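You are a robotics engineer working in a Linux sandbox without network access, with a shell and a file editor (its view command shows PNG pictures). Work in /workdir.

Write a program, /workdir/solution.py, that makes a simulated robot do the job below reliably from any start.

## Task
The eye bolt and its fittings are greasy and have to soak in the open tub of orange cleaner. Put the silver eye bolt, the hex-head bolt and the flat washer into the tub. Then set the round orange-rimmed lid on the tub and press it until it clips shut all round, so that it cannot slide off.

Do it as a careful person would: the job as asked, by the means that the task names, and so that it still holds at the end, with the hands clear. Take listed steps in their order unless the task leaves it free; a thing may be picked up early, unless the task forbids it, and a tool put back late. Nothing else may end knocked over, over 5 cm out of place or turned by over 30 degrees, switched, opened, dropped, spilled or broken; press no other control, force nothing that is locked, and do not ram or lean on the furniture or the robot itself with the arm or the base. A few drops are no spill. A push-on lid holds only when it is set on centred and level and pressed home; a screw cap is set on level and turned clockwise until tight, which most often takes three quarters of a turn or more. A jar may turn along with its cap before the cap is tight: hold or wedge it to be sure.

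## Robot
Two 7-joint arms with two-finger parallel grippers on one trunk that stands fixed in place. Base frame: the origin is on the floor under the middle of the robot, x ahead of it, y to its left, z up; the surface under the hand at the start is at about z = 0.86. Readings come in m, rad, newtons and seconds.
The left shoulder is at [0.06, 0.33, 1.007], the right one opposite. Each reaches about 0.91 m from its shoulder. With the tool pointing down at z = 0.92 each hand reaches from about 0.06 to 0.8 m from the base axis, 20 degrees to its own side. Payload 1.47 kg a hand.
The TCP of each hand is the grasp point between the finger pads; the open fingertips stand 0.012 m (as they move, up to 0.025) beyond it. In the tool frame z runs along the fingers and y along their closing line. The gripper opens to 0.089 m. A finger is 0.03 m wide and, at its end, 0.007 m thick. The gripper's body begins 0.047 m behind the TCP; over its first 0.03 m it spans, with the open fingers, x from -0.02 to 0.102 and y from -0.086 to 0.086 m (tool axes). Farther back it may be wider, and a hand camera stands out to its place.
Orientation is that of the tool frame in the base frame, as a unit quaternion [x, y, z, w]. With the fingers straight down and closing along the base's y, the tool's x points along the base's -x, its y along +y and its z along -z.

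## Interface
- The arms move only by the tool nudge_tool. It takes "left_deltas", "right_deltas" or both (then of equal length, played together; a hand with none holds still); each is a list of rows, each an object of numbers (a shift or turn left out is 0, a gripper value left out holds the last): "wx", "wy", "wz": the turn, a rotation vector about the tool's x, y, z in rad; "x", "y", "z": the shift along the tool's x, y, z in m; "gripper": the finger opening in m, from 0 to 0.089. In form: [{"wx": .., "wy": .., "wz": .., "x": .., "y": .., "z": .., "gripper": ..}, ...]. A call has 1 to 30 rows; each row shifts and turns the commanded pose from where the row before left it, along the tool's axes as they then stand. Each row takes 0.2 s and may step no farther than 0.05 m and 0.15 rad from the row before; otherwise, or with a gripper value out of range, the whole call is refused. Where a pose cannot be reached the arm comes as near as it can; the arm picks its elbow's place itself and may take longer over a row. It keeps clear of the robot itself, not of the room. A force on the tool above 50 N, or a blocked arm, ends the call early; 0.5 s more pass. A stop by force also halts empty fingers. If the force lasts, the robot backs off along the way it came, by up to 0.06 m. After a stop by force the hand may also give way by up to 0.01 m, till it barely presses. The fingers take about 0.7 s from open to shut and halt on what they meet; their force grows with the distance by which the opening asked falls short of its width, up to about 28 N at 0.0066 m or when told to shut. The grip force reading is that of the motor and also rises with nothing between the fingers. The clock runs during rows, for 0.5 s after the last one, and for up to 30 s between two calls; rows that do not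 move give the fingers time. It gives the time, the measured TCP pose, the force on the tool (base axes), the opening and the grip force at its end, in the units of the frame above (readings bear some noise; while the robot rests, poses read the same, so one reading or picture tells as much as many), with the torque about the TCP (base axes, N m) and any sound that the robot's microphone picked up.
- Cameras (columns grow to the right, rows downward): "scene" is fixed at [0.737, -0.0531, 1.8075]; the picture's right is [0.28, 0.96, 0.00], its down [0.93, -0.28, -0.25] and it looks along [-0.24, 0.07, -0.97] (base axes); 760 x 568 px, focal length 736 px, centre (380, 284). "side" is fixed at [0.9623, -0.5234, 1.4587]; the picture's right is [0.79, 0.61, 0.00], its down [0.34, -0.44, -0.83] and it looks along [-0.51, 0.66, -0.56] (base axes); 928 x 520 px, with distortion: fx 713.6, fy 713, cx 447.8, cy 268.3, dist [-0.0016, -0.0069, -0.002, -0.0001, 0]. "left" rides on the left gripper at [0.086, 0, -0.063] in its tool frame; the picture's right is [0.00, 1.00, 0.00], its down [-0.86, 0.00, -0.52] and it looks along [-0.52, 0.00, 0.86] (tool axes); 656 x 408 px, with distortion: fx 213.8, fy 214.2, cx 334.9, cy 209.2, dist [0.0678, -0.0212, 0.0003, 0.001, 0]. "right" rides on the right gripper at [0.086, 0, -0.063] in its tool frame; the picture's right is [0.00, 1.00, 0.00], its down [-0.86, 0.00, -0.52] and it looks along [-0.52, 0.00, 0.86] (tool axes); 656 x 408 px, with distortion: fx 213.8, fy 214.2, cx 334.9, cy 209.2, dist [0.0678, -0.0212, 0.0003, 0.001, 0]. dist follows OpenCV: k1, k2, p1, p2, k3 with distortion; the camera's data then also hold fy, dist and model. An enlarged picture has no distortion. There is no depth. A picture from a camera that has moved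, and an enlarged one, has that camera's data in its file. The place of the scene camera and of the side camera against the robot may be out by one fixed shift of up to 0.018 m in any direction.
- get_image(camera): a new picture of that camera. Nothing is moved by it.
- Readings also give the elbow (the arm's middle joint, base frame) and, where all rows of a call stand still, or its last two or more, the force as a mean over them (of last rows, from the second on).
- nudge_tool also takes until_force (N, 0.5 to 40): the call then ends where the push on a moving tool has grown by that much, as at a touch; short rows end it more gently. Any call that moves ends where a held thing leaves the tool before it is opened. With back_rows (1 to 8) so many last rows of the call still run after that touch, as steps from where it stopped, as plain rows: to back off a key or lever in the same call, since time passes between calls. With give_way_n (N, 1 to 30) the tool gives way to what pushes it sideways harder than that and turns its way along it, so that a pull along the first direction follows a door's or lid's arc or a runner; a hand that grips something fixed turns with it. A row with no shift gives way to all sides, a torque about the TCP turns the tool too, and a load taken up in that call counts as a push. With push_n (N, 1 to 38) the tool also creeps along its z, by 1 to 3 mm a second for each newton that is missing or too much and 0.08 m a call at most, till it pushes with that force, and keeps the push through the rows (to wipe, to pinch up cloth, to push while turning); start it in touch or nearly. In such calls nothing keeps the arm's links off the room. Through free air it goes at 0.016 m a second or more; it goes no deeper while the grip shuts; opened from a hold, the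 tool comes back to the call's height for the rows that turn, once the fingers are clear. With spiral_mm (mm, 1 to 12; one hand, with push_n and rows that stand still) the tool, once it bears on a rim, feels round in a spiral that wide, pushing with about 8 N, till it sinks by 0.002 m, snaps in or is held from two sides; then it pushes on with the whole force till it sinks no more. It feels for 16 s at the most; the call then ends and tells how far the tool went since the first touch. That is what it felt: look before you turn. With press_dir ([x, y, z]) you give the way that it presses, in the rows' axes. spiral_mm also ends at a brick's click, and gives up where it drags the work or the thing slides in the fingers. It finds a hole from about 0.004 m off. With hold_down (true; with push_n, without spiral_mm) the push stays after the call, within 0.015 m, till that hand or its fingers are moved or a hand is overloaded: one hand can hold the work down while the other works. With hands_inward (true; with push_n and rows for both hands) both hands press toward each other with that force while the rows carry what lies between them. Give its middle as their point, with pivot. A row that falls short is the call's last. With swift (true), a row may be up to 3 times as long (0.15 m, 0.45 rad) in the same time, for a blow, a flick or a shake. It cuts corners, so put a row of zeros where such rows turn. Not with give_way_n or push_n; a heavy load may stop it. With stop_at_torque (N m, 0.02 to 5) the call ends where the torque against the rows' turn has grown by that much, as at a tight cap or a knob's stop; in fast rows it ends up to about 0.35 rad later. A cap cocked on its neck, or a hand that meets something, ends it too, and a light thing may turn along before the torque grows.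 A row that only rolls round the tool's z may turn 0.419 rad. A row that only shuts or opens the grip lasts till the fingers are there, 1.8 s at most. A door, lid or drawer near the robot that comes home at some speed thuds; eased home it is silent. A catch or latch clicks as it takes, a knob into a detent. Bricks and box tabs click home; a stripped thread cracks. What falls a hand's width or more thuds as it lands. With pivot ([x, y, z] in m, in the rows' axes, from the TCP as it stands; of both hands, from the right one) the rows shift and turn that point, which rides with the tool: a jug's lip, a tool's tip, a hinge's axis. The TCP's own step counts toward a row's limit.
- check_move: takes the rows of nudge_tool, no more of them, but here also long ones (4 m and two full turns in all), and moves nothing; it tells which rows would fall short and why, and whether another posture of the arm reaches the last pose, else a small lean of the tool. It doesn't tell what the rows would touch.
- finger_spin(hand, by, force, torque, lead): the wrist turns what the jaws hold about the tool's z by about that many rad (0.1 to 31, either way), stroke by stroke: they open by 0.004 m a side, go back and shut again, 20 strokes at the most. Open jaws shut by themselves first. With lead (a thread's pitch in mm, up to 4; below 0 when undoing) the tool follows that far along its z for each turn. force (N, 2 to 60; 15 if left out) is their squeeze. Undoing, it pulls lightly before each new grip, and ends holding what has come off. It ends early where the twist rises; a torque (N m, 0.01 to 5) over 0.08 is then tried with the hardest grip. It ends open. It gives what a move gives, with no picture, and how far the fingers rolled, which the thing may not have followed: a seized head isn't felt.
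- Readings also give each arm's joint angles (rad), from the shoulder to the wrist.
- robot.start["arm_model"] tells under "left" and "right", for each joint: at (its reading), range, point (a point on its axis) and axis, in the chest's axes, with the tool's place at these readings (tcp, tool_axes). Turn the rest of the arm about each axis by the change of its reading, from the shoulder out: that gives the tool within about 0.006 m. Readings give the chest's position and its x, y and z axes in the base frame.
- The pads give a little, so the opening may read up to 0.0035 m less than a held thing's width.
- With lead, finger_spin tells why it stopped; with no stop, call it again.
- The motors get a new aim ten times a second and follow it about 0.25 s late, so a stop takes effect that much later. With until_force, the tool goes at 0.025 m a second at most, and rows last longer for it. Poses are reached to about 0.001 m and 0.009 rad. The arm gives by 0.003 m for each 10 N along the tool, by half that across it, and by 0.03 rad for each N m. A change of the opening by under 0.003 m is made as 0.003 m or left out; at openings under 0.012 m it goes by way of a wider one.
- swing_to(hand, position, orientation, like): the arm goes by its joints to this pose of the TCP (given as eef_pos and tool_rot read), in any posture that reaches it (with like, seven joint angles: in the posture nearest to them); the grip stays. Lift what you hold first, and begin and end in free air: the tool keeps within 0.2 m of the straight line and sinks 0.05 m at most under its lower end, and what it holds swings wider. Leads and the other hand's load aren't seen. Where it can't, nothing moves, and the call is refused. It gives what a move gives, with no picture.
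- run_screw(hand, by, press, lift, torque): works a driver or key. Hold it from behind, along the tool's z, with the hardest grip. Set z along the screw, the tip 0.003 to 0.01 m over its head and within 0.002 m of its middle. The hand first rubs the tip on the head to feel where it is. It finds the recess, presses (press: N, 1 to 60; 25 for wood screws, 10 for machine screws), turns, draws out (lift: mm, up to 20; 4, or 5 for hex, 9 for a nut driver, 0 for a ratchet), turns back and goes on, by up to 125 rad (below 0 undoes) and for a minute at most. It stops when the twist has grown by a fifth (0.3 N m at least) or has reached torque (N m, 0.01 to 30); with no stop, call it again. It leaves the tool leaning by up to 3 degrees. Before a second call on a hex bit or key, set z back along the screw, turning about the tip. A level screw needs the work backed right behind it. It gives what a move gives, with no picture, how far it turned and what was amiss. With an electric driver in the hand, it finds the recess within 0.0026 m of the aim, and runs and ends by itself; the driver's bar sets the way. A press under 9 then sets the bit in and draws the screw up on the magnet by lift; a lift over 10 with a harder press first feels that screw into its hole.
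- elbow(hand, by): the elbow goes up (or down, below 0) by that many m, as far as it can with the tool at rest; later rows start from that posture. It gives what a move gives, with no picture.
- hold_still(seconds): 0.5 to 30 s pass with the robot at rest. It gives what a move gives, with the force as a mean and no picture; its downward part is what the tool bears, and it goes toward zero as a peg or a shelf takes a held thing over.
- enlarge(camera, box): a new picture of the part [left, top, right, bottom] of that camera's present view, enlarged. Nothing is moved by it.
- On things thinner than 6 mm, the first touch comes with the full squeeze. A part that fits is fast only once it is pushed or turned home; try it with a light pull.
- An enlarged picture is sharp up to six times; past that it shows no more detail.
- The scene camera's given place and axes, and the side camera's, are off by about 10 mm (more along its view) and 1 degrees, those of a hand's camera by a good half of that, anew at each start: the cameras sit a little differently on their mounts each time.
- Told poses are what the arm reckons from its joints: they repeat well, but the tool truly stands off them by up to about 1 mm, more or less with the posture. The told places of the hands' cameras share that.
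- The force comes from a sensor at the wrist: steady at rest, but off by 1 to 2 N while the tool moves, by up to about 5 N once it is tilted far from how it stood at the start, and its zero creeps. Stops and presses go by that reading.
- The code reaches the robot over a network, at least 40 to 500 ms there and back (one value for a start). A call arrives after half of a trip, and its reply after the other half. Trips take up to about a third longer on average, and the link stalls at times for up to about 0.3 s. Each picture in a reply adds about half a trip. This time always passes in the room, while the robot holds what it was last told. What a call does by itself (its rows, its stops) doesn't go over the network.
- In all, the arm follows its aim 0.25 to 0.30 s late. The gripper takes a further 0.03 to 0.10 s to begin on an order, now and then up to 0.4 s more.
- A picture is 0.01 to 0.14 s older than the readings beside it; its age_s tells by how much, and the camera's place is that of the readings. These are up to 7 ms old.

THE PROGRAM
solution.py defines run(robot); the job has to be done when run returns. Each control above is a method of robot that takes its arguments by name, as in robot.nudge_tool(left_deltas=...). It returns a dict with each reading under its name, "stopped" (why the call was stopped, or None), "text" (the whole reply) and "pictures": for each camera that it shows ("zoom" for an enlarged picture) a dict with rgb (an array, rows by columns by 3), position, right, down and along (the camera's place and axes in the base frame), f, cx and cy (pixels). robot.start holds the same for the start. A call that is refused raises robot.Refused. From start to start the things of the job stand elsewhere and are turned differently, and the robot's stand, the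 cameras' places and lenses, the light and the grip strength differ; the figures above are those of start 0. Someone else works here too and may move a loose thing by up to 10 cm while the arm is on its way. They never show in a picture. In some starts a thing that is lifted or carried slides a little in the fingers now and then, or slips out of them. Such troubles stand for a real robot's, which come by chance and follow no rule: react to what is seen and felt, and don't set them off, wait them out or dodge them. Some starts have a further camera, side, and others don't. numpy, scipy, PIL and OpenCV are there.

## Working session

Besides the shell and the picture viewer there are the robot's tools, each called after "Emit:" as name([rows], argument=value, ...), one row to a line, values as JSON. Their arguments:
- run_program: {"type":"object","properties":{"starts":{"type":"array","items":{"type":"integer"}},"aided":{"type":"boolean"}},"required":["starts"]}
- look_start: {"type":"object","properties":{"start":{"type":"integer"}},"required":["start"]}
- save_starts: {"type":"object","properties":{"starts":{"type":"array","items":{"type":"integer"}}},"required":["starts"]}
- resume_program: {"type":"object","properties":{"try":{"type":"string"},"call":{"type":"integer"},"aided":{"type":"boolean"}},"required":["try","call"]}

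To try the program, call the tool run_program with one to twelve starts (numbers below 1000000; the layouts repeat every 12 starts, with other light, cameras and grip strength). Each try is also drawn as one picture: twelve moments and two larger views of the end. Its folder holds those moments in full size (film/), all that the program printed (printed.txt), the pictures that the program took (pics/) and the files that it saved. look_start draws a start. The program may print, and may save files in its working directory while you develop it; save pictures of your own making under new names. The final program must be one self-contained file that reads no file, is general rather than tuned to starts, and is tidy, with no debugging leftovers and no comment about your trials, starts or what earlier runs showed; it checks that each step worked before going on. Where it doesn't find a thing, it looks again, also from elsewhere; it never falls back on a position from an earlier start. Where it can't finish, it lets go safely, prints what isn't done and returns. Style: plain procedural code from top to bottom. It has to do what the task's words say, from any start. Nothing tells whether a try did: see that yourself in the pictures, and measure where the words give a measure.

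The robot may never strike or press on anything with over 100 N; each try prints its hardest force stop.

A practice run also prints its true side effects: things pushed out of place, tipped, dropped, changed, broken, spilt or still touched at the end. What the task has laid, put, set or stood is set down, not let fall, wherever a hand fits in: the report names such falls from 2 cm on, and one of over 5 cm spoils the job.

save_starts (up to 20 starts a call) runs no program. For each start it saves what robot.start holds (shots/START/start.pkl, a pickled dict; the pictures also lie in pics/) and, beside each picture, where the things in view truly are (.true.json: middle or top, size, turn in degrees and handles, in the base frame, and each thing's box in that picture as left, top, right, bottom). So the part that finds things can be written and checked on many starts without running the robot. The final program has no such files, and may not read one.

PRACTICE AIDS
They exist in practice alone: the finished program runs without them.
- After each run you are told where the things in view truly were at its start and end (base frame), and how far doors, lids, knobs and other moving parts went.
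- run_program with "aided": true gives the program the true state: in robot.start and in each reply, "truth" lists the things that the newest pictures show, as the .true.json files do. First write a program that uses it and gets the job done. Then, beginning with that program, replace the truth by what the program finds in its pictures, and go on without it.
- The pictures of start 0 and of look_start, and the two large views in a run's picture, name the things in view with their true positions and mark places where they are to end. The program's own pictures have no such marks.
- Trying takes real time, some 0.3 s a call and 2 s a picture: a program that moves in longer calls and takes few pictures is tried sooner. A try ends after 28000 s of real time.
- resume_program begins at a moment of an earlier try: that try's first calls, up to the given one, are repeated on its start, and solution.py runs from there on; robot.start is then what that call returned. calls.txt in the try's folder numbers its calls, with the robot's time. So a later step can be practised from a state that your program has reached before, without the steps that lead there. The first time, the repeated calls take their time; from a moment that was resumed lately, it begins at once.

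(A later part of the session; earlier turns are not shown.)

View /workdir/dev/s1.png

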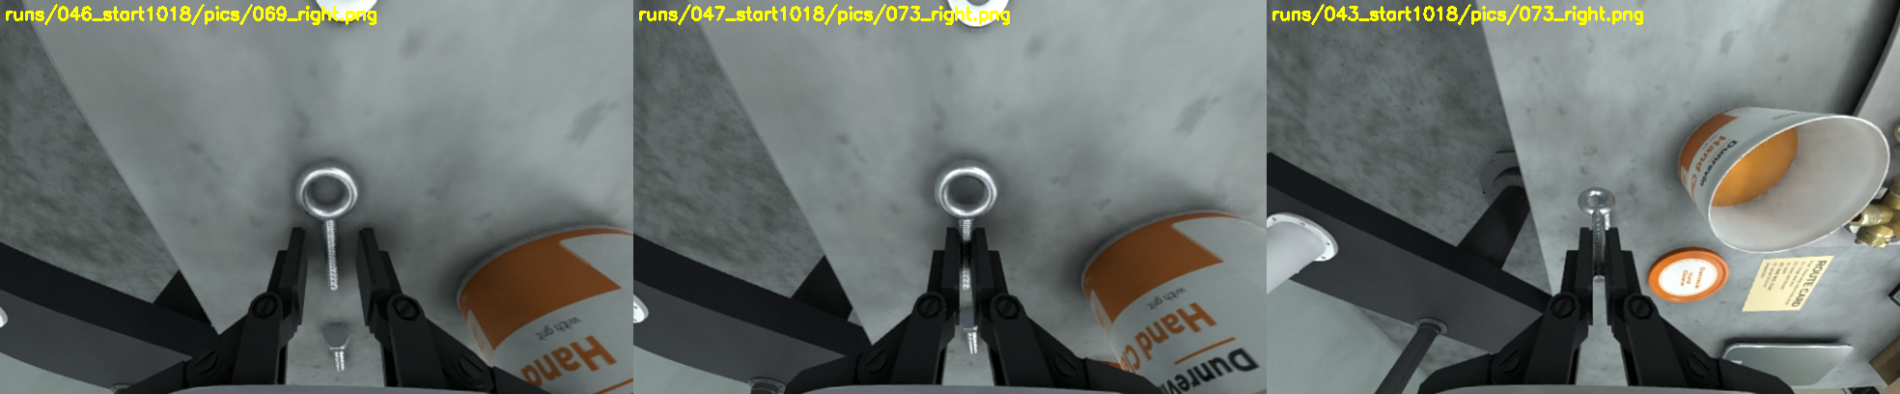

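```bash
cd /workdir; wc -l dev/src/*.py; cat dev/src/a_head.py dev/src/c_motion.py dev/src/d_look.py
```

```text
   96 dev/src/a_head.py
  149 dev/src/b_vision.py
   49 dev/src/b_zcircle.py
  210 dev/src/c_motion.py
  151 dev/src/d_look.py
  262 dev/src/e_parts.py
  342 dev/src/f_lid.py
   33 dev/src/g_run.py
 1292 total
"""Put the eye bolt, the hex-head bolt and the washer into the tub and clip the lid on.

Things are found by their outlines, first in the fixed cameras and then from close by with the
hand cameras. The lid is wider than a gripper opens, so it is carried between both hands.
Lengths are in m, angles in rad, places in the base frame.
"""
from functools import lru_cache
from itertools import product
from types import SimpleNamespace

import cv2
import numpy as np
from scipy import fft
from scipy.ndimage import gaussian_filter1d, map_coordinates
from scipy.optimize import least_squares
from scipy.spatial import cKDTree
from scipy.spatial.transform import Rotation

HANDS = ("left", "right")
SHOULDER = {"left": np.array([0.06, 0.33, 1.007]), "right": np.array([0.06, -0.33, 1.007])}
CAMERA_PLACE = np.array([0.086, 0.0, -0.063])       # of a hand camera, in the tool frame
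CAMERA_AXIS = np.array([-0.517, 0.0, 0.856])
OPEN, VIEW_OPENING = 0.089, 0.06
GUARD = 4.0                                         # N at which a move near the things is ended
MOST_ROLL = 2.55                                    # of the wrist, from the camera facing away from the shoulder
NOWHERE = -1000.0                                   # pixel coordinate of what a camera cannot show
UP = np.array([0.0, 0.0, 1.0])

BENCH = 0.86
TUB_RADIUS, RIM_RADIUS, FOOT_RADIUS, TUB_HEIGHT = 0.055, 0.0543, 0.047, 0.089
LID_RADIUS, LABEL_RADIUS, LABEL_HEIGHT = 0.059, 0.042, 0.0075
RIM = BENCH + TUB_HEIGHT
THREAD_PITCH = 0.0015
CIRCLE = {"lid": LABEL_RADIUS, "tub": RIM_RADIUS}
TRAVEL = RIM + 0.07                                 # TCP height at which a hand clears all on the bench

# Outlines from above, about each thing's middle, with the head or the eye toward +x.
# circles: (x, radius); bars: (x from, x to, half width); height: of the outline over the bench;
# size: half the length; far, close: the least match that is worth a close look, and that counts in one.
THINGS = {
    "eye bolt": dict(circles=[(0.0265, 0.016), (0.0265, 0.008)], bars=[(-0.0425, 0.012, 0.004)],
                     height=0.004, size=0.043, far=0.8, close=1.0),
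    "bolt": dict(circles=[], bars=[(-0.029, 0.022, 0.005), (0.022, 0.029, 0.0095)],
                 height=0.007, size=0.03, far=0.8, close=1.15),
    "washer": dict(circles=[(0.0, 0.012), (0.0, 0.0064)], bars=[], height=0.002, size=0.012, far=0.9, close=1.4),
    "lid": dict(circles=[(0.0, LID_RADIUS), (0.0, LABEL_RADIUS)], bars=[], height=LABEL_HEIGHT, size=0.059, far=0.6),
    "tub": dict(circles=[(0.0, TUB_RADIUS)], bars=[], height=TUB_HEIGHT, size=0.055, far=0.5),
}

# at: where along its x a part is pinched; width: its width there; opening: that of the fingers round it;
# gap: how far over the bench the edge of a leaning finger may be there.
PARTS = {
    "eye bolt": dict(at=-0.011, width=0.008, opening=0.03, gap=0.002),
    "bolt": dict(at=-0.005, width=0.01, opening=0.032, gap=0.003),
    "washer": dict(at=0.0, width=0.024, opening=0.04, gap=0.0007),
}

# The lid is squeezed between the two fingers of one hand (the fork) and one fingertip of the other (the thumb).
FORK_OPENING, THUMB_OPENING = 0.055, 0.04
SQUEEZE = 7.0
SEAT_HEIGHT = 0.004                                 # of the label over the rim when the lid sits on the tub

# Distance, wrist roll, and the side to which the camera is aimed past the lid (0: straight at it).
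CALIBRATION_VIEWS = ((0.24, 1.4, 0), (0.28, 0.4, 2.0), (0.24, 0, 0), (0.34, 0, 0), (0.28, -0.4, -2.0), (0.24, -1.4, 0))


class GiveUp(Exception):
    """The job cannot be carried on."""


# ---------------------------------------------------------------- geometry

def wrap(angle):
    return (angle + np.pi) % (2 * np.pi) - np.pi


def heading(angle):
    """Level unit vector, or vectors, at this angle."""
    return np.stack([np.cos(angle), np.sin(angle), np.zeros_like(angle, dtype=float)], -1)


def turn(vector):
    return Rotation.from_rotvec(vector).as_matrix()


def turn_between(axes, goal_axes):
    return Rotation.from_matrix(goal_axes @ axes.T).as_rotvec()


def level_distance(a, b):
    return np.linalg.norm((np.asarray(a) - b)[..., :2], axis=-1)


def at_height(place, z):
    return np.array([place[0], place[1], z])


# ---------------------------------------------------------------- the hands and their moves

def tool_axes(yaw, lean=(0.0, 0.0)):
    """Tool frame with its x (the camera's side) at yaw and the fingers leaning toward lean."""
    c, s = np.cos(yaw), np.sin(yaw)
    return turn([lean[1], -lean[0], 0]) @ np.array([[c, s, 0], [s, -c, 0], [0, 0, -1.0]])


def yaw_and_lean(axes):
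    lean = axes[:2, 2] / np.sinc(np.arccos(np.clip(-axes[2, 2], -1, 1)) / np.pi)
    x = turn([-lean[1], lean[0], 0]) @ axes[:, 0]
    return np.arctan2(x[1], x[0]), lean


def bearing(hand, place):
    d = place - SHOULDER[hand]
    return np.arctan2(d[..., 1], d[..., 0])


def wrist_roll(hand, place, axes):
    return wrap(yaw_and_lean(axes)[0] - bearing(hand, place))


def spare_reach(hand, place, axes):
    """How much farther the arm could stretch at this pose; below 0 where it is out of reach."""
    d = place - 0.2465 * axes[..., 2] - SHOULDER[hand]
    along = (d * axes[..., 2]).sum(-1)
    return 0.64 - np.hypot(np.sqrt(np.maximum((d * d).sum(-1) - along ** 2, 0)) - 0.076, along)


def tip_length(width):
    """How far the fingertips stand beyond the TCP at this opening."""
    return np.sqrt(0.055 ** 2 - (width / 2 - 0.009) ** 2) - 0.0298


def hull_points(sections, spacing=0.006):
    """Points on a solid given by rectangular sections (z, x from, x to, y from, y to)."""
    points = []
    for a, b in zip(np.array(sections), np.array(sections[1:])):
        for z, x0, x1, y0, y1 in np.linspace(a, b, int(np.abs(b - a).max() / spacing) + 2):
            xs, ys = (np.linspace(p, q, int(abs(q - p) / spacing) + 2) for p, q in ((x0, x1), (y0, y1)))
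            points += [(x, y, z) for x in xs for y in ys if x in (x0, x1) or y in (y0, y1)]
    return np.array(points)


def hand_pieces(width):
    """Points on the two fingers, the body and the camera, in the tool frame."""
    tip, y = tip_length(width), width / 2
    pad = hull_points([(tip - back, -0.0155, 0.0155, y, y + 0.0065) for back in (0, 0.04)])
    links = hull_points([(tip - back, -0.008, 0.008, y + inner, y + outer) for back, inner, outer in (
        (0.009, 0.006, 0.0135), (0.046, 0.0, 0.018), (0.058, 0.0, 0.035), (0.061, 0.0, 0.052), (0.072, 0.0, 0.052))])
    body = hull_points([(-0.047, -0.025, 0.025, -0.052, 0.052), (-0.08, -0.037, 0.037, -0.052, 0.052),
                        (-0.085, -0.06, 0.045, -0.052, 0.052), (-0.13, -0.06, 0.05, -0.052, 0.052),
                        (-0.25, -0.05, 0.05, -0.05, 0.05)], 0.012)
    camera = hull_points([(z, 0.072, 0.111, -0.022, 0.022) for z in (-0.06, -0.11)], 0.012)
    finger = np.vstack([pad, links])
    return finger, finger * [1, -1, 1], body, camera


def hand_points(width):
    return np.vstack(hand_pieces(width))


def room_from_tub(points, tub):
    """The least distance of points from the tub, taken as solid."""
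    return np.maximum(level_distance(points, tub) - TUB_RADIUS, points[..., 2] - RIM).min(-1)


def pose(bot, hand):
    return np.array(bot.now[hand + "_eef_pos"]), Rotation.from_quat(bot.now[hand + "_tool_rot"]).as_matrix()


def opening(bot, hand):
    return bot.now[hand + "_width"]


def make_row(axes, by, rotation=np.zeros(3)):
    """A row for a shift and a turn that are given in base axes."""
    return dict(zip(("x", "y", "z", "wx", "wy", "wz"), map(float, [*axes.T @ by, *axes.T @ rotation])))


def play(bot, rows, **options):
    """Play the rows of one hand or both; False if something ended them early."""
    for first in range(0, len(next(iter(rows.values()))), 30):
        deltas = {hand + "_deltas": own[first:first + 30] for hand, own in rows.items()}
        bot.now = bot.robot.nudge_tool(**deltas, **options)
        bot.heard_snap |= "snap" in str(bot.now.get("heard"))
        if bot.now["stopped"]:
            return False
    return True


def rows_to(bot, goals, step):
    """Rows that take hands straight to their goal poses, turning each wrist the way that it can go."""
    ways = {}
    for hand, (place, axes) in goals.items():
        start, start_axes = pose(bot, hand)
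        (yaw, lean), (_, goal_lean) = yaw_and_lean(start_axes), yaw_and_lean(axes)
        joint = bot.now[hand + "_joint angles"][6] * (1 if hand == "left" else -1)
        roll = joint + wrap(wrist_roll(hand, start, start_axes) - joint)
        twist = wrist_roll(hand, place, axes) - roll + bearing(hand, place) - bearing(hand, start)
        ways[hand] = np.r_[start, yaw, lean], np.r_[place - start, twist, goal_lean - lean]
    count = 1 + int(max(max(np.linalg.norm(way[:3]) / step, (abs(way[3]) + np.linalg.norm(way[4:])) / 0.14)
                        for _, way in ways.values()))
    rows = {}
    for hand, (start, way) in ways.items():
        frames = [tool_axes(at[3], at[4:]) for at in np.linspace(start, start + way, count + 1)]
        rows[hand] = [make_row(a, way[:3] / count, turn_between(a, b)) for a, b in zip(frames, frames[1:])]
    return rows


def move(bot, goals, step=0.04, within=0.003, **options):
    """Take hands straight to their goal poses; False if one was stopped or did not get there."""
    for _ in range(3):
        if not play(bot, rows_to(bot, goals, step), **options):
            return False
        if all(np.linalg.norm(pose(bot, hand)[0] - place) < within
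               and np.linalg.norm(turn_between(pose(bot, hand)[1], axes)) < 0.02
               for hand, (place, axes) in goals.items()):
            return True
    return False


def shift(bot, hand, by, step=0.02, **options):
    """Shift one hand; False if something ended the move early."""
    count = int(np.linalg.norm(by) / step) + 1
    return play(bot, {hand: [make_row(pose(bot, hand)[1], by / count)] * count}, **options)


def feel_down(bot, hand, depth, force=2.0):
    """Lower the hand gently by depth at most; True if it met something."""
    return not shift(bot, hand, -depth * UP, 0.001, until_force=force)


def grip(bot, hand, width):
    play(bot, {hand: [{"gripper": float(width)}] * 3})


def above(hand, place, axes, height=TRAVEL):
    """This pose raised to at least height, and drawn toward the shoulder as far as reach demands."""
    place = at_height(place, max(place[2], height))
    while spare_reach(hand, place, axes) < 0 and level_distance(place, SHOULDER[hand]) > 0.2:
        place = place - 0.003 * heading(bearing(hand, place))
    return place, axes


def rise(bot, hands, height=TRAVEL):
    goals = {hand: above(hand, *pose(bot, hand), height) for hand in hands if pose(bot, hand)[0][2] < height - 0.01}
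    return not goals or move(bot, goals, 0.02, 0.008)


def open_hands(bot):
    rise(bot, HANDS)
    for hand in HANDS:
        if opening(bot, hand) < OPEN - 0.005:
            grip(bot, hand, OPEN)


def swing(bot, hand, place, axes):
    """Take a hand to high above this pose by its joints, into a posture that is far from their ends."""
    place, axes = above(hand, place, axes, TRAVEL + 0.07)
    side = 1 if hand == "left" else -1
    like = [-side * bearing(hand, place), 0.4, 0, 1.4, 0, 1.3, side * wrist_roll(hand, place, axes)]
    if not rise(bot, [hand], TRAVEL + 0.07):
        return False
    try:
        bot.now = bot.robot.swing_to(hand=hand, position=place.tolist(), like=[float(v) for v in like],
                                     orientation=Rotation.from_matrix(axes).as_quat().tolist())
    except bot.robot.Refused:
        return False
    return not bot.now["stopped"]


def travel(bot, goals):
    """Take hands over everything on the bench to above their goals, and any other hand out of the way."""
    idle = {hand: rest_pose(hand) for hand in HANDS
            if hand not in goals and np.linalg.norm(pose(bot, hand)[0] - rest_pose(hand)[0]) > 0.03}
    if not rise(bot, HANDS):
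        return False
    for stage, within in ((idle, 0.02), ({hand: above(hand, *goal) for hand, goal in goals.items()}, 0.003)):
        if stage and not move(bot, stage, within=within):
            if "left the tool" in str(bot.now["stopped"]):
                return False
            if not (all(swing(bot, hand, *goal) for hand, goal in stage.items()) and move(bot, stage, within=within)):
                return False
    return True


def rest_pose(hand):
    side = 1 if hand == "left" else -1
    return np.array([0.25, 0.58 * side, 1.15]), tool_axes(0.9 * side)


def nearer_hand(place):
    return min(HANDS, key=lambda hand: level_distance(place, SHOULDER[hand]))


def view_pose(hand, place, distance, roll=0.0):
    """A pose from which the hand's camera looks at place from about this far."""
    outward = bearing(hand, place)
    least = np.clip(1.8 * (level_distance(place, SHOULDER[hand]) - 0.3), 0, 0.5) * np.cos(roll) ** 2
    for lean in np.arange(least, 1.1, 0.04):
        axes = tool_axes(outward + roll, lean * heading(outward))
        tcp = place - axes @ (distance * CAMERA_AXIS + CAMERA_PLACE)
        tcp[2] = max(tcp[2], TRAVEL)
        if spare_reach(hand, tcp, axes) > 0.005:
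            break
    return above(hand, tcp, axes)


# ---------------------------------------------------------------- looking

def hand_picture(bot, hand, centre=None, half=None, covers=()):
    """A picture of the hand's camera, enlarged to half round centre if these are given.

    Its camera data are corrected by the calibration. What the hands hide, and any further
    sets of points in covers, is marked as hidden.
    """
    place, axes = pose(bot, hand)
    if centre is None:
        picture = bot.robot.get_image(camera=hand)["pictures"][hand]
    else:
        first, (first_place, first_axes) = bot.first[hand]
        border = centre + half * heading(np.arange(16) * np.pi / 8)
        pixels = project(first, (border - place) @ axes @ first_axes.T + first_place)
        size = first["rgb"].shape[1::-1]
        low, high = pixels.min(0).clip(0, np.subtract(size, 24)), pixels.max(0).clip(24, size)
        box = [int(v) for v in (*low, *np.maximum(high, low + 24))]
        picture = bot.robot.enlarge(camera=hand, box=box)["pictures"]["zoom"]
    mount = bot.mount.get(hand, np.zeros(6))
    rotation = axes @ turn(mount[3:]) @ axes.T
    picture = {**picture, "position": picture["position"] + axes @ mount[:3],
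               **{key: rotation @ picture[key] for key in ("right", "down", "along")}}
    for each in HANDS:
        at, frame = pose(bot, each)
        pieces = hand_pieces(opening(bot, each))[:2 if each == hand else 4]
        covers = [*covers, *(at + piece @ frame.T for piece in pieces)]
    hidden = np.zeros(picture["rgb"].shape[:2], np.uint8)
    for points in covers:
        pixels = project(picture, points)
        pixels = pixels[pixels[:, 0] != NOWHERE]
        if len(pixels):
            cv2.fillConvexPoly(hidden, cv2.convexHull(pixels.astype(np.int32)), 1)
    picture["hidden"] = cv2.dilate(hidden, np.ones((int(0.03 * picture["f"]) | 1,) * 2, np.uint8))
    return picture


def cylinder(centre, *sections):
    """Points round centre on level circles, each given as (height, radius)."""
    ring = heading(np.arange(36) * np.pi / 18)
    return np.vstack([at_height(centre, z) + radius * ring for z, radius in sections])


def close_look(bot, hand, name, near, base=BENCH, covers=()):
    """The thing's place and angle if an enlarged picture shows it within 0.03 m of near, else None."""
    thing = THINGS[name]
    if name in PARTS:
        covers = [cylinder(bot.places["tub"], (BENCH, FOOT_RADIUS), (RIM, TUB_RADIUS))]
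    picture = hand_picture(bot, hand, at_height(near, base + thing["height"]), thing["size"] + 0.03, covers)
    for score, place, angle in match(picture, name, near, 0.03, 0.0007 if name in PARTS else 0.001, base)[:1]:
        if name in PARTS:
            score += thread_score(picture, place, angle) if name == "bolt" else 0
            return SimpleNamespace(place=place, angle=angle) if score > thing["close"] else None
        circle = fit_circle(picture, name, place)
        if circle and abs(circle[0][2] - place[2]) < 0.025:
            return SimpleNamespace(place=circle[0], angle=0.0, tilt=circle[1], picture=picture)
    return None


def look(bot, hand, name, near, base=BENCH):
    """Look for a thing from where the hand is: first at near, then round about. None if it isn't seen."""
    seen = close_look(bot, hand, name, near, base)
    if not seen:
        for score, place, _ in match(hand_picture(bot, hand), name, near, 0.18, 0.0012, base)[:2]:
            if not seen and score > THINGS[name]["far"]:
                seen = close_look(bot, hand, name, place, base)
    if seen:
        bot.places[name] = seen.place
        bot.homes.setdefault(name, seen.place)
    return seen


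def guesses(bot, name, hands_busy, thorough):
    """Places worth a close look, with the distance to look from: the last known, the fixed cameras' best, a sweep."""
    if name in bot.places:
        yield bot.places[name], 0.24
    if not hands_busy:
        travel(bot, {})
    middle, half = (bot.places["tub"], 0.4) if "tub" in bot.places else (np.array([0.5, 0.0, BENCH]), 0.75)
    for camera in ("scene", "side"):
        if camera in bot.robot.start["pictures"]:
            picture = bot.robot.get_image(camera=camera)["pictures"][camera]
            for score, place, _ in match(picture, name, middle, half, 0.0014 if name in PARTS else 0.002):
                if score > THINGS[name]["far"] + (0 if thorough else 0.25):
                    yield place, 0.24
    sweep = [np.array([x, y, BENCH]) for x in (0.35, 0.55, 0.75, 0.9) for y in np.arange(-0.6, 0.81, 0.2)]
    for place in sorted(sweep, key=lambda p: level_distance(p, middle)):
        if thorough and level_distance(place, middle) < half:
            yield place, 0.32


def search(bot, name, hand=None, skip=(), thorough=True):
    """Look about till a hand's camera shows the thing from close by, other than as seen in skip; None if it never does.

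    With hand, only that hand is moved.
    """
    for place, distance in guesses(bot, name, hand is not None, thorough):
        viewer = hand or nearer_hand(place)
        if place[0] > 0.15 and level_distance(place, SHOULDER[viewer]) < 0.95:
            place = at_height(place, BENCH + THINGS[name]["height"])
            seen = travel(bot, {viewer: view_pose(viewer, place, distance)}) and look(bot, viewer, name, place)
            if seen and all(level_distance(seen.place, other.place) > 0.025 for other in skip):
                return seen
    return None


def find(bot, name, hand=None):
    seen = search(bot, name, hand)
    if not seen:
        raise GiveUp(f"the {name} was not found")
    return seen


def fit_mount(views):
    """The shift and turn of a hand's camera on its mount that make all views show one and the same level label.

    Each view may be off a little by itself, as the arm's poses are. None if the views don't agree.
    """
    def misfit(values):
        mount, centre, slack = values[:6], values[6:9], values[9:].reshape(-1, 5)
        edges = [circle_misfit(origin + axes @ mount[:3], sights @ (axes @ turn(mount[3:]) @ axes.T).T,
                               "lid", centre + own[:3], np.r_[own[3:], 0]) / 0.0001
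                 for (origin, sights, axes, _), own in zip(views, slack)]
        return np.concatenate([*edges, mount / np.repeat([0.006, 0.012], 3),
                               [(centre[2] - BENCH - LABEL_HEIGHT) / 0.001],
                               (slack / [0.0004, 0.0004, 0.0004, 0.0015, 0.0015]).ravel()])

    guess = np.r_[np.zeros(6), views[0][3], np.zeros(5 * len(views))]
    fit = least_squares(misfit, guess, loss="soft_l1", f_scale=2, x_scale=0.001)
    return fit.x[:6] if np.abs(fit.fun[-5 * len(views):]).max() < 4 else None


def calibrate(bot, hand):
    """Find how the hand's camera truly sits, from several views of the lid's label."""
    for _ in range(3):
        views = []
        for distance, roll, aside in CALIBRATION_VIEWS:
            lid = bot.places["lid"]
            aim = lid + (0.14 * heading(bearing(hand, lid) + roll + aside) if aside else 0)
            seen = travel(bot, {hand: view_pose(hand, aim, distance, roll)}) and look(bot, hand, "lid", lid)
            if seen:
                sights = trace(seen.picture, "lid", seen.place, seen.tilt, 0.002)
                views.append((seen.picture["position"], sights, pose(bot, hand)[1], seen.place))
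        mount = fit_mount(views) if len(views) >= 5 else None
        if mount is not None:
            bot.mount[hand] = mount
            return
        find(bot, "lid")
    raise GiveUp(f"the {hand} camera could not be calibrated")
```

```bash
cd /workdir; cat dev/src/e_parts.py dev/src/g_run.py; cat dev/mk.sh dev/ed.py
```

```text
# ---------------------------------------------------------------- the three parts

def pinch_pose(name, seen, yaw, lean):
    """The pose with the open fingertips on the bench on both sides of the part.

    A leaning finger comes down to the bench with one corner only, so that corner is put by the part.
    """
    axes = tool_axes(yaw, lean * heading(yaw))
    corner = axes @ [-0.0155 if lean >= 0 else 0.0155, 0, tip_length(PARTS[name]["opening"])]
    inset = min(0.0155, PARTS[name]["gap"] / np.tan(abs(lean) + 1e-6) - 0.0015)
    spot = at_height(seen.place, BENCH) + PARTS[name]["at"] * heading(seen.angle)
    return spot - (inset if lean >= 0 else -inset) * heading(yaw) - corner, axes


def held_points(name, seen, yaw, lean):
    """Points on the part in the tool frame, once the shutting fingers have turned it into line with them."""
    place, axes = pinch_pose(name, seen, yaw, lean)
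    x, y, _ = outline(name)
    angle = seen.angle + wrap(2 * (yaw - seen.angle)) / 2
    edge = np.stack([x - PARTS[name]["at"], y, 0 * x], -1)[::3] @ turn(angle * UP).T
    spot = seen.place + PARTS[name]["at"] * heading(seen.angle)
    return (np.vstack([edge + at_height(spot, z) for z in (BENCH, BENCH + 2 * THINGS[name]["height"])]) - place) @ axes


def room_on_way_down(bot, hand, place, axes, points):
    """How near these points of the hand come to the tub as it goes down to this pose."""
    way = np.linspace(place, above(hand, place, axes)[0], 6)
    return room_from_tub(way[:, None] + points @ axes.T, bot.places["tub"]).min()


def plan_pinch(bot, name, seen, tried):
    """The hand, yaw and lean that suit the pinch and the way into the tub, unlike those tried in vain; or None."""
    points, ways = hand_points(PARTS[name]["opening"]), {}
    for hand, skew, lean in product(HANDS, np.radians(np.arange(0, 360, 10)), np.radians(np.arange(-45, 46, 5))):
        yaw, askew = seen.angle + skew, abs(wrap(2 * skew)) / 2 if THINGS[name]["bars"] else 0
        place, axes = pinch_pose(name, seen, yaw, lean)
        roll = abs(wrist_roll(hand, place, axes))
        if askew > 0.55 or roll > MOST_ROLL or spare_reach(hand, place + 0.01 * UP, axes) < 0.003:
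            continue
        cost = abs(lean) + 2 * askew + 0.05 * roll ** 2
        cost += sum(0.5 for other, angle in tried if other == hand and abs(wrap(angle - yaw)) < 0.3)
        kind = (hand, np.cos(skew) > 0, int(lean / 0.17)) if THINGS[name]["bars"] else hand
        least = ways.get(kind, [np.inf])[0]
        if cost < least:
            room = room_on_way_down(bot, hand, place, axes, points)
            cost += 30 * max(0.015 - room, 0)
            if room > 0.003 and cost < least:
                ways[kind] = cost, hand, yaw, lean
    best, least = None, np.inf
    for cost, hand, yaw, lean in sorted(ways.values()):
        way_in = cost < least and plan_drop(bot, hand, name, held_points(name, seen, yaw, lean))
        if way_in and cost + 60 * max(way_in.height - RIM + 0.048, 0) < least:
            best, least = (hand, yaw, lean), cost + 60 * max(way_in.height - RIM + 0.048, 0)
    return best


def holds(bot, hand, name):
    return abs(opening(bot, hand) - PARTS[name]["width"]) < 0.004 and bot.now[hand + "_finger_force"] > 8


def hover_over(bot, hand, place, axes):
    """Bring the hand to a little above this pose; False if it did not get there."""
    way = above(hand, place, axes)[0] - place
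    return (travel(bot, {hand: (place, axes)})
            and move(bot, {hand: (place + way * 0.055 / way[2], axes)}, 0.01, until_force=GUARD))


def pinch(bot, hand, name, place, axes):
    """Go down from above this pose till the fingertips bear lightly on the bench, pinch the part and lift it."""
    part = PARTS[name]
    grip(bot, hand, part["opening"])
    if not (shift(bot, hand, place + 0.025 * UP - pose(bot, hand)[0], 0.01, until_force=GUARD)
            and move(bot, {hand: (place + 0.02 * UP, axes)}, 0.01, 0.0015)
            and feel_down(bot, hand, 0.028) and pose(bot, hand)[0][2] - place[2] < 0.003):
        return False
    shift(bot, hand, at_height(place - pose(bot, hand)[0], -0.004))
    widths = np.linspace(part["opening"], part["width"] - 0.008, 6).clip(0)
    play(bot, {hand: [{"gripper": float(width)} for width in (*widths, widths[-1], widths[-1], widths[-1])]})
    if holds(bot, hand, name):
        shift(bot, hand, 0.016 * UP, 0.003)
    if holds(bot, hand, name):
        rise(bot, [hand])
    if holds(bot, hand, name):
        return True
    grip(bot, hand, part["opening"])
    return False


def set_down(bot, hand, name, place, axes):
    """Lay the held part on the bench at the pose where it was pinched."""
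    if hover_over(bot, hand, place, axes):
        shift(bot, hand, place + 0.015 * UP - pose(bot, hand)[0], 0.005, until_force=GUARD)
    feel_down(bot, hand, pose(bot, hand)[0][2] - place[2] + 0.005)
    grip(bot, hand, PARTS[name]["opening"])


def fingertip_pose(spot, yaw, lean):
    """The pose with the lowest edge of the shut fingers on spot."""
    axes = tool_axes(yaw, lean * heading(yaw))
    return spot - axes @ [-0.0155 * np.sign(lean), 0, tip_length(0)], axes


def slide(bot, hand, place, axes, by):
    """Put the shut fingertips lightly on what lies under this pose and draw it along."""
    grip(bot, hand, 0.0)
    if (hover_over(bot, hand, place, axes) and move(bot, {hand: (place + 0.025 * UP, axes)}, 0.01, until_force=GUARD)
            and feel_down(bot, hand, 0.04)):
        shift(bot, hand, np.zeros(3), push_n=4.0, press_dir=(axes.T @ -UP).tolist())
        shift(bot, hand, by, 0.002, push_n=4.0, press_dir=(axes.T @ -UP).tolist())
        shift(bot, hand, 0.02 * UP, 0.005)
    open_hands(bot)


def drag(bot, name, seen):
    """Draw a thing that cannot be taken where it lies toward where it was first seen, with a fingertip on it."""
    tub, circles = bot.places["tub"], THINGS[name]["circles"]
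    spot = seen.place + 0.004 * UP + (circles[0][0] * heading(seen.angle) if circles else 0)
    ways = 0.05 * heading(np.radians(np.arange(0, 360, 15)))
    ends = seen.place + ways
    stretch = np.minimum(*(level_distance(ends, SHOULDER[hand]) for hand in HANDS)).clip(0.68)
    clearance = level_distance(spot + ways, tub).clip(0, 0.13)
    by = ways[np.argmin(level_distance(ends, bot.homes[name]) + stretch - 1.5 * clearance)]
    points, plans = hand_points(0.0), []
    for hand, yaw, lean in product(HANDS, np.radians(np.arange(0, 360, 15)), np.radians(np.arange(-45, 46, 15))):
        place, axes = fingertip_pose(spot, yaw, lean)
        roll = abs(wrist_roll(hand, place, axes))
        if roll < MOST_ROLL and spare_reach(hand, np.array([place + 0.02 * UP, place + by]), axes).min() > 0.003:
            room = min(room_on_way_down(bot, hand, end, axes, points) for end in (place, place + by))
            if room > 0.003:
                plans.append((abs(lean) + 0.05 * roll ** 2 + 30 * max(0.015 - room, 0), hand, yaw, lean))
    if not plans:
        raise GiveUp(f"no hand can get at the {name}")
    _, hand, yaw, lean = min(plans)
    slide(bot, hand, *fingertip_pose(spot, yaw, lean), by)
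    bot.places[name] = seen.place + by


def plan_drop(bot, hand, name, held):
    """The pose that brings the part deepest into the tub, beside what is in it; None if there is none.

    entry is the TCP's height with all just clear of the rim, height that of the part when it is let go.
    """
    tub, outward = bot.places["tub"], bearing(hand, bot.places["tub"])
    points = hand_points(PARTS[name]["width"] + 0.006)
    points = np.vstack([held, points[points[:, 2] > -0.1]])
    ticks = np.arange(-0.032, 0.033, 0.004)
    offsets = np.array([(x, y, 0) for x in ticks for y in ticks if np.hypot(x, y) < 0.033])
    best, least = None, np.inf
    for roll, lean in product(np.radians(np.arange(-90, 91, 15)), np.radians(np.arange(0, 56, 5))):
        axes = tool_axes(outward + roll, lean * heading(outward))
        middle = axes @ held.mean(0)
        solid = points @ axes.T
        tcp = at_height(tub - middle, 0) + offsets
        entry = RIM + 0.014 - solid[:, 2].min()
        reachable = spare_reach(hand, tcp + entry * UP, axes) > 0.003
        if not reachable.any():
            continue
        tcp = tcp[reachable]
        radius = level_distance(tcp[:, None] + solid, tub)
        ground = np.interp(radius, [0.042, 0.0485, 0.0486], [BENCH + 0.005, RIM, RIM + 0.004])
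        tcp[:, 2] = (ground - solid[:, 2]).max(1)
        cost = tcp[:, 2] + middle[2] + 0.002 * abs(roll) + 0.01 * lean + 0.05 * level_distance(tcp + middle, tub)
        if len(bot.in_tub):
            gaps = cKDTree(bot.in_tub).query((tcp[:, None] + solid[:len(held) // 2] - tub)[..., :2])[0].min(1)
            cost += 0.012 * (1 - gaps / 0.004).clip(0)
        if cost.min() < least:
            place, least = tcp[cost.argmin()], cost.min()
            best = SimpleNamespace(place=place, axes=axes, entry=entry, height=place[2] + middle[2])
    return best if best and best.height < RIM - 0.02 else None


def drop(bot, hand, name, held):
    """Lower the held part into the tub and let go of it there.

    Gives "in" if it surely went in, "lost" if it left the hand over the tub in some other way, else "out".
    """
    blocked = 0
    for _ in range(6):
        tub, way_in = bot.places["tub"], plan_drop(bot, hand, name, held)
        if not way_in or blocked == 2 or not holds(bot, hand, name):
            break
        place, axes, entry = way_in.place, way_in.axes, way_in.entry
        if not (travel(bot, {hand: (place, axes)}) and move(bot, {hand: (at_height(place, entry), axes)}, 0.01, 0.0015)
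                and holds(bot, hand, name)):
            continue
        seen = look(bot, hand, "tub", tub) or search(bot, "tub", hand)
        if not seen or level_distance(pose(bot, hand)[0], place) > 0.003 or level_distance(seen.place, tub) > 0.004:
            continue
        place = place + at_height(seen.place - tub, 0)
        if move(bot, {hand: (at_height(place, entry), axes)}, 0.01, 0.0015):
            shift(bot, hand, (place[2] - entry) * UP, 0.003, until_force=3.0)
        inside = holds(bot, hand, name) and pose(bot, hand)[0][2] < place[2] + 0.012
        if inside:
            shift(bot, hand, 0.0005 * UP)
            grip(bot, hand, PARTS[name]["width"] + 0.006)
            bot.in_tub = np.vstack([bot.in_tub, (place + held @ axes.T - seen.place)[:, :2]])
        shift(bot, hand, (entry - pose(bot, hand)[0][2]) * UP, 0.01)
        if inside:
            after = look(bot, hand, "tub", seen.place) or find(bot, "tub")
            return "in" if level_distance(after.place, seen.place) < 0.01 else "lost"
        blocked += 1
    over_tub = level_distance(pose(bot, hand)[0], bot.places["tub"]) < TUB_RADIUS + 0.045
    return "lost" if over_tub and not holds(bot, hand, name) else "out"


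def put_in_tub(bot, name):
    """Take the part to the tub if it is found on the bench, and note in bot.fate how that ended.

    A find must show a second time from just above. One that doesn't is passed over, unless it lies
    where the part is to be expected; then it is tried from other sides, and at last drawn into the open.
    """
    tried, doubtful = [], []
    for _ in range(16):
        open_hands(bot)
        found = search(bot, name, skip=doubtful, thorough=bot.fate[name] != "in")
        if not found:
            return
        way = len(tried) < 3 and plan_pinch(bot, name, found, tried)
        if not way:
            bot.fate[name], tried = "out", []
            drag(bot, name, found)
            continue
        hand, yaw, lean = way
        source = pinch_pose(name, found, yaw, lean)
        roomy = room_on_way_down(bot, hand, *source, hand_points(VIEW_OPENING)) > 0.005
        grip(bot, hand, VIEW_OPENING if roomy else PARTS[name]["opening"])
        if not hover_over(bot, hand, *source):
            tried.append((hand, yaw))
            find(bot, "tub")
            continue
        seen = look(bot, hand, name, found.place)
        if not seen and level_distance(found.place, np.array([bot.homes[name], bot.places["tub"]])).min() > 0.13:
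            doubtful.append(found)
        elif not seen:
            tried.append((hand, yaw))
        elif level_distance(seen.place, found.place) < 0.01:
            bot.fate[name], source = "out", pinch_pose(name, seen, yaw, lean)
            tried.append((hand, yaw))
            if pinch(bot, hand, name, *source):
                bot.fate[name], tried, doubtful = drop(bot, hand, name, held_points(name, seen, yaw, lean)), [], []
                if bot.fate[name] == "in":
                    return
                if holds(bot, hand, name):
                    set_down(bot, hand, name, *source)
    bot.fate[name] = "out"


def fill_tub(bot):
    """Put the three parts into the tub, then look the bench over once more for each.

    The cleaner hides what is in it, so a part that was lost over the tub counts as in if it is found nowhere else.
    """
    for name in (*PARTS, *PARTS):
        put_in_tub(bot, name)
    open_hands(bot)
    for name, fate in bot.fate.items():
        if fate == "lost":
            print(f"The {name} left the hand over the tub and is nowhere on the bench, so it is taken to be in it.")
    if "out" in bot.fate.values():
        raise GiveUp("a part could not be found or picked up")



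# ---------------------------------------------------------------- the job

def run(robot):
    bot = SimpleNamespace(
        robot=robot,
        now=robot.start,                            # the newest readings
        first={},                                   # a whole picture of each hand's camera, with the hand's pose
        mount={},                                   # how each hand's camera truly sits
        homes={},                                   # where each thing was first seen
        places={},                                  # where it was last seen
        fate=dict.fromkeys(PARTS, "out"),
        in_tub=np.zeros((0, 2)),                    # outlines of the parts put in, about the tub's middle
        heard_snap=False)
    for hand in HANDS:
        bot.first[hand] = robot.start["pictures"][hand], pose(bot, hand)
    lid_steps = ["lid onto the tub", "lid clipped shut"]
    try:
        find(bot, "tub")
        find(bot, "lid")
        for hand in HANDS:
            calibrate(bot, hand)
        find(bot, "tub")
        fill_tub(bot)
        put_lid_on(bot)
        lid_steps.pop(0)
        clip_lid(bot)
        print("The three parts are in the tub and the lid is clipped shut.")
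    except (GiveUp, robot.Refused) as trouble:
        part_steps = [f"{name} into the tub" for name, fate in bot.fate.items() if fate == "out"]
        print(f"Stopped because {trouble}. Not done: {', '.join(part_steps + lid_steps)}.")
    travel(bot, {})
cd /workdir; cat dev/src/[a-g]_*.py dev/dbg.py dev/dbg2.py dev/dbg3.py dev/dbg4.py > solution.py; python -c "import solution"
def sub(f,a,b):
    s=open(f).read(); assert s.count(a)==1,(f,a,s.count(a)); open(f,'w').write(s.replace(a,b))
def cut(f,start,end,new):
    s=open(f).read(); i=s.index(start); j=s.index(end,i) if end else len(s); open(f,'w').write(s[:i]+new+s[j:])
A='dev/src/a_head.py';B='dev/src/b_vision.py';Z='dev/src/b_zcircle.py';C='dev/src/c_motion.py';D='dev/src/d_look.py';E='dev/src/e_parts.py';F='dev/src/f_lid.py';G='dev/src/g_run.py'
```

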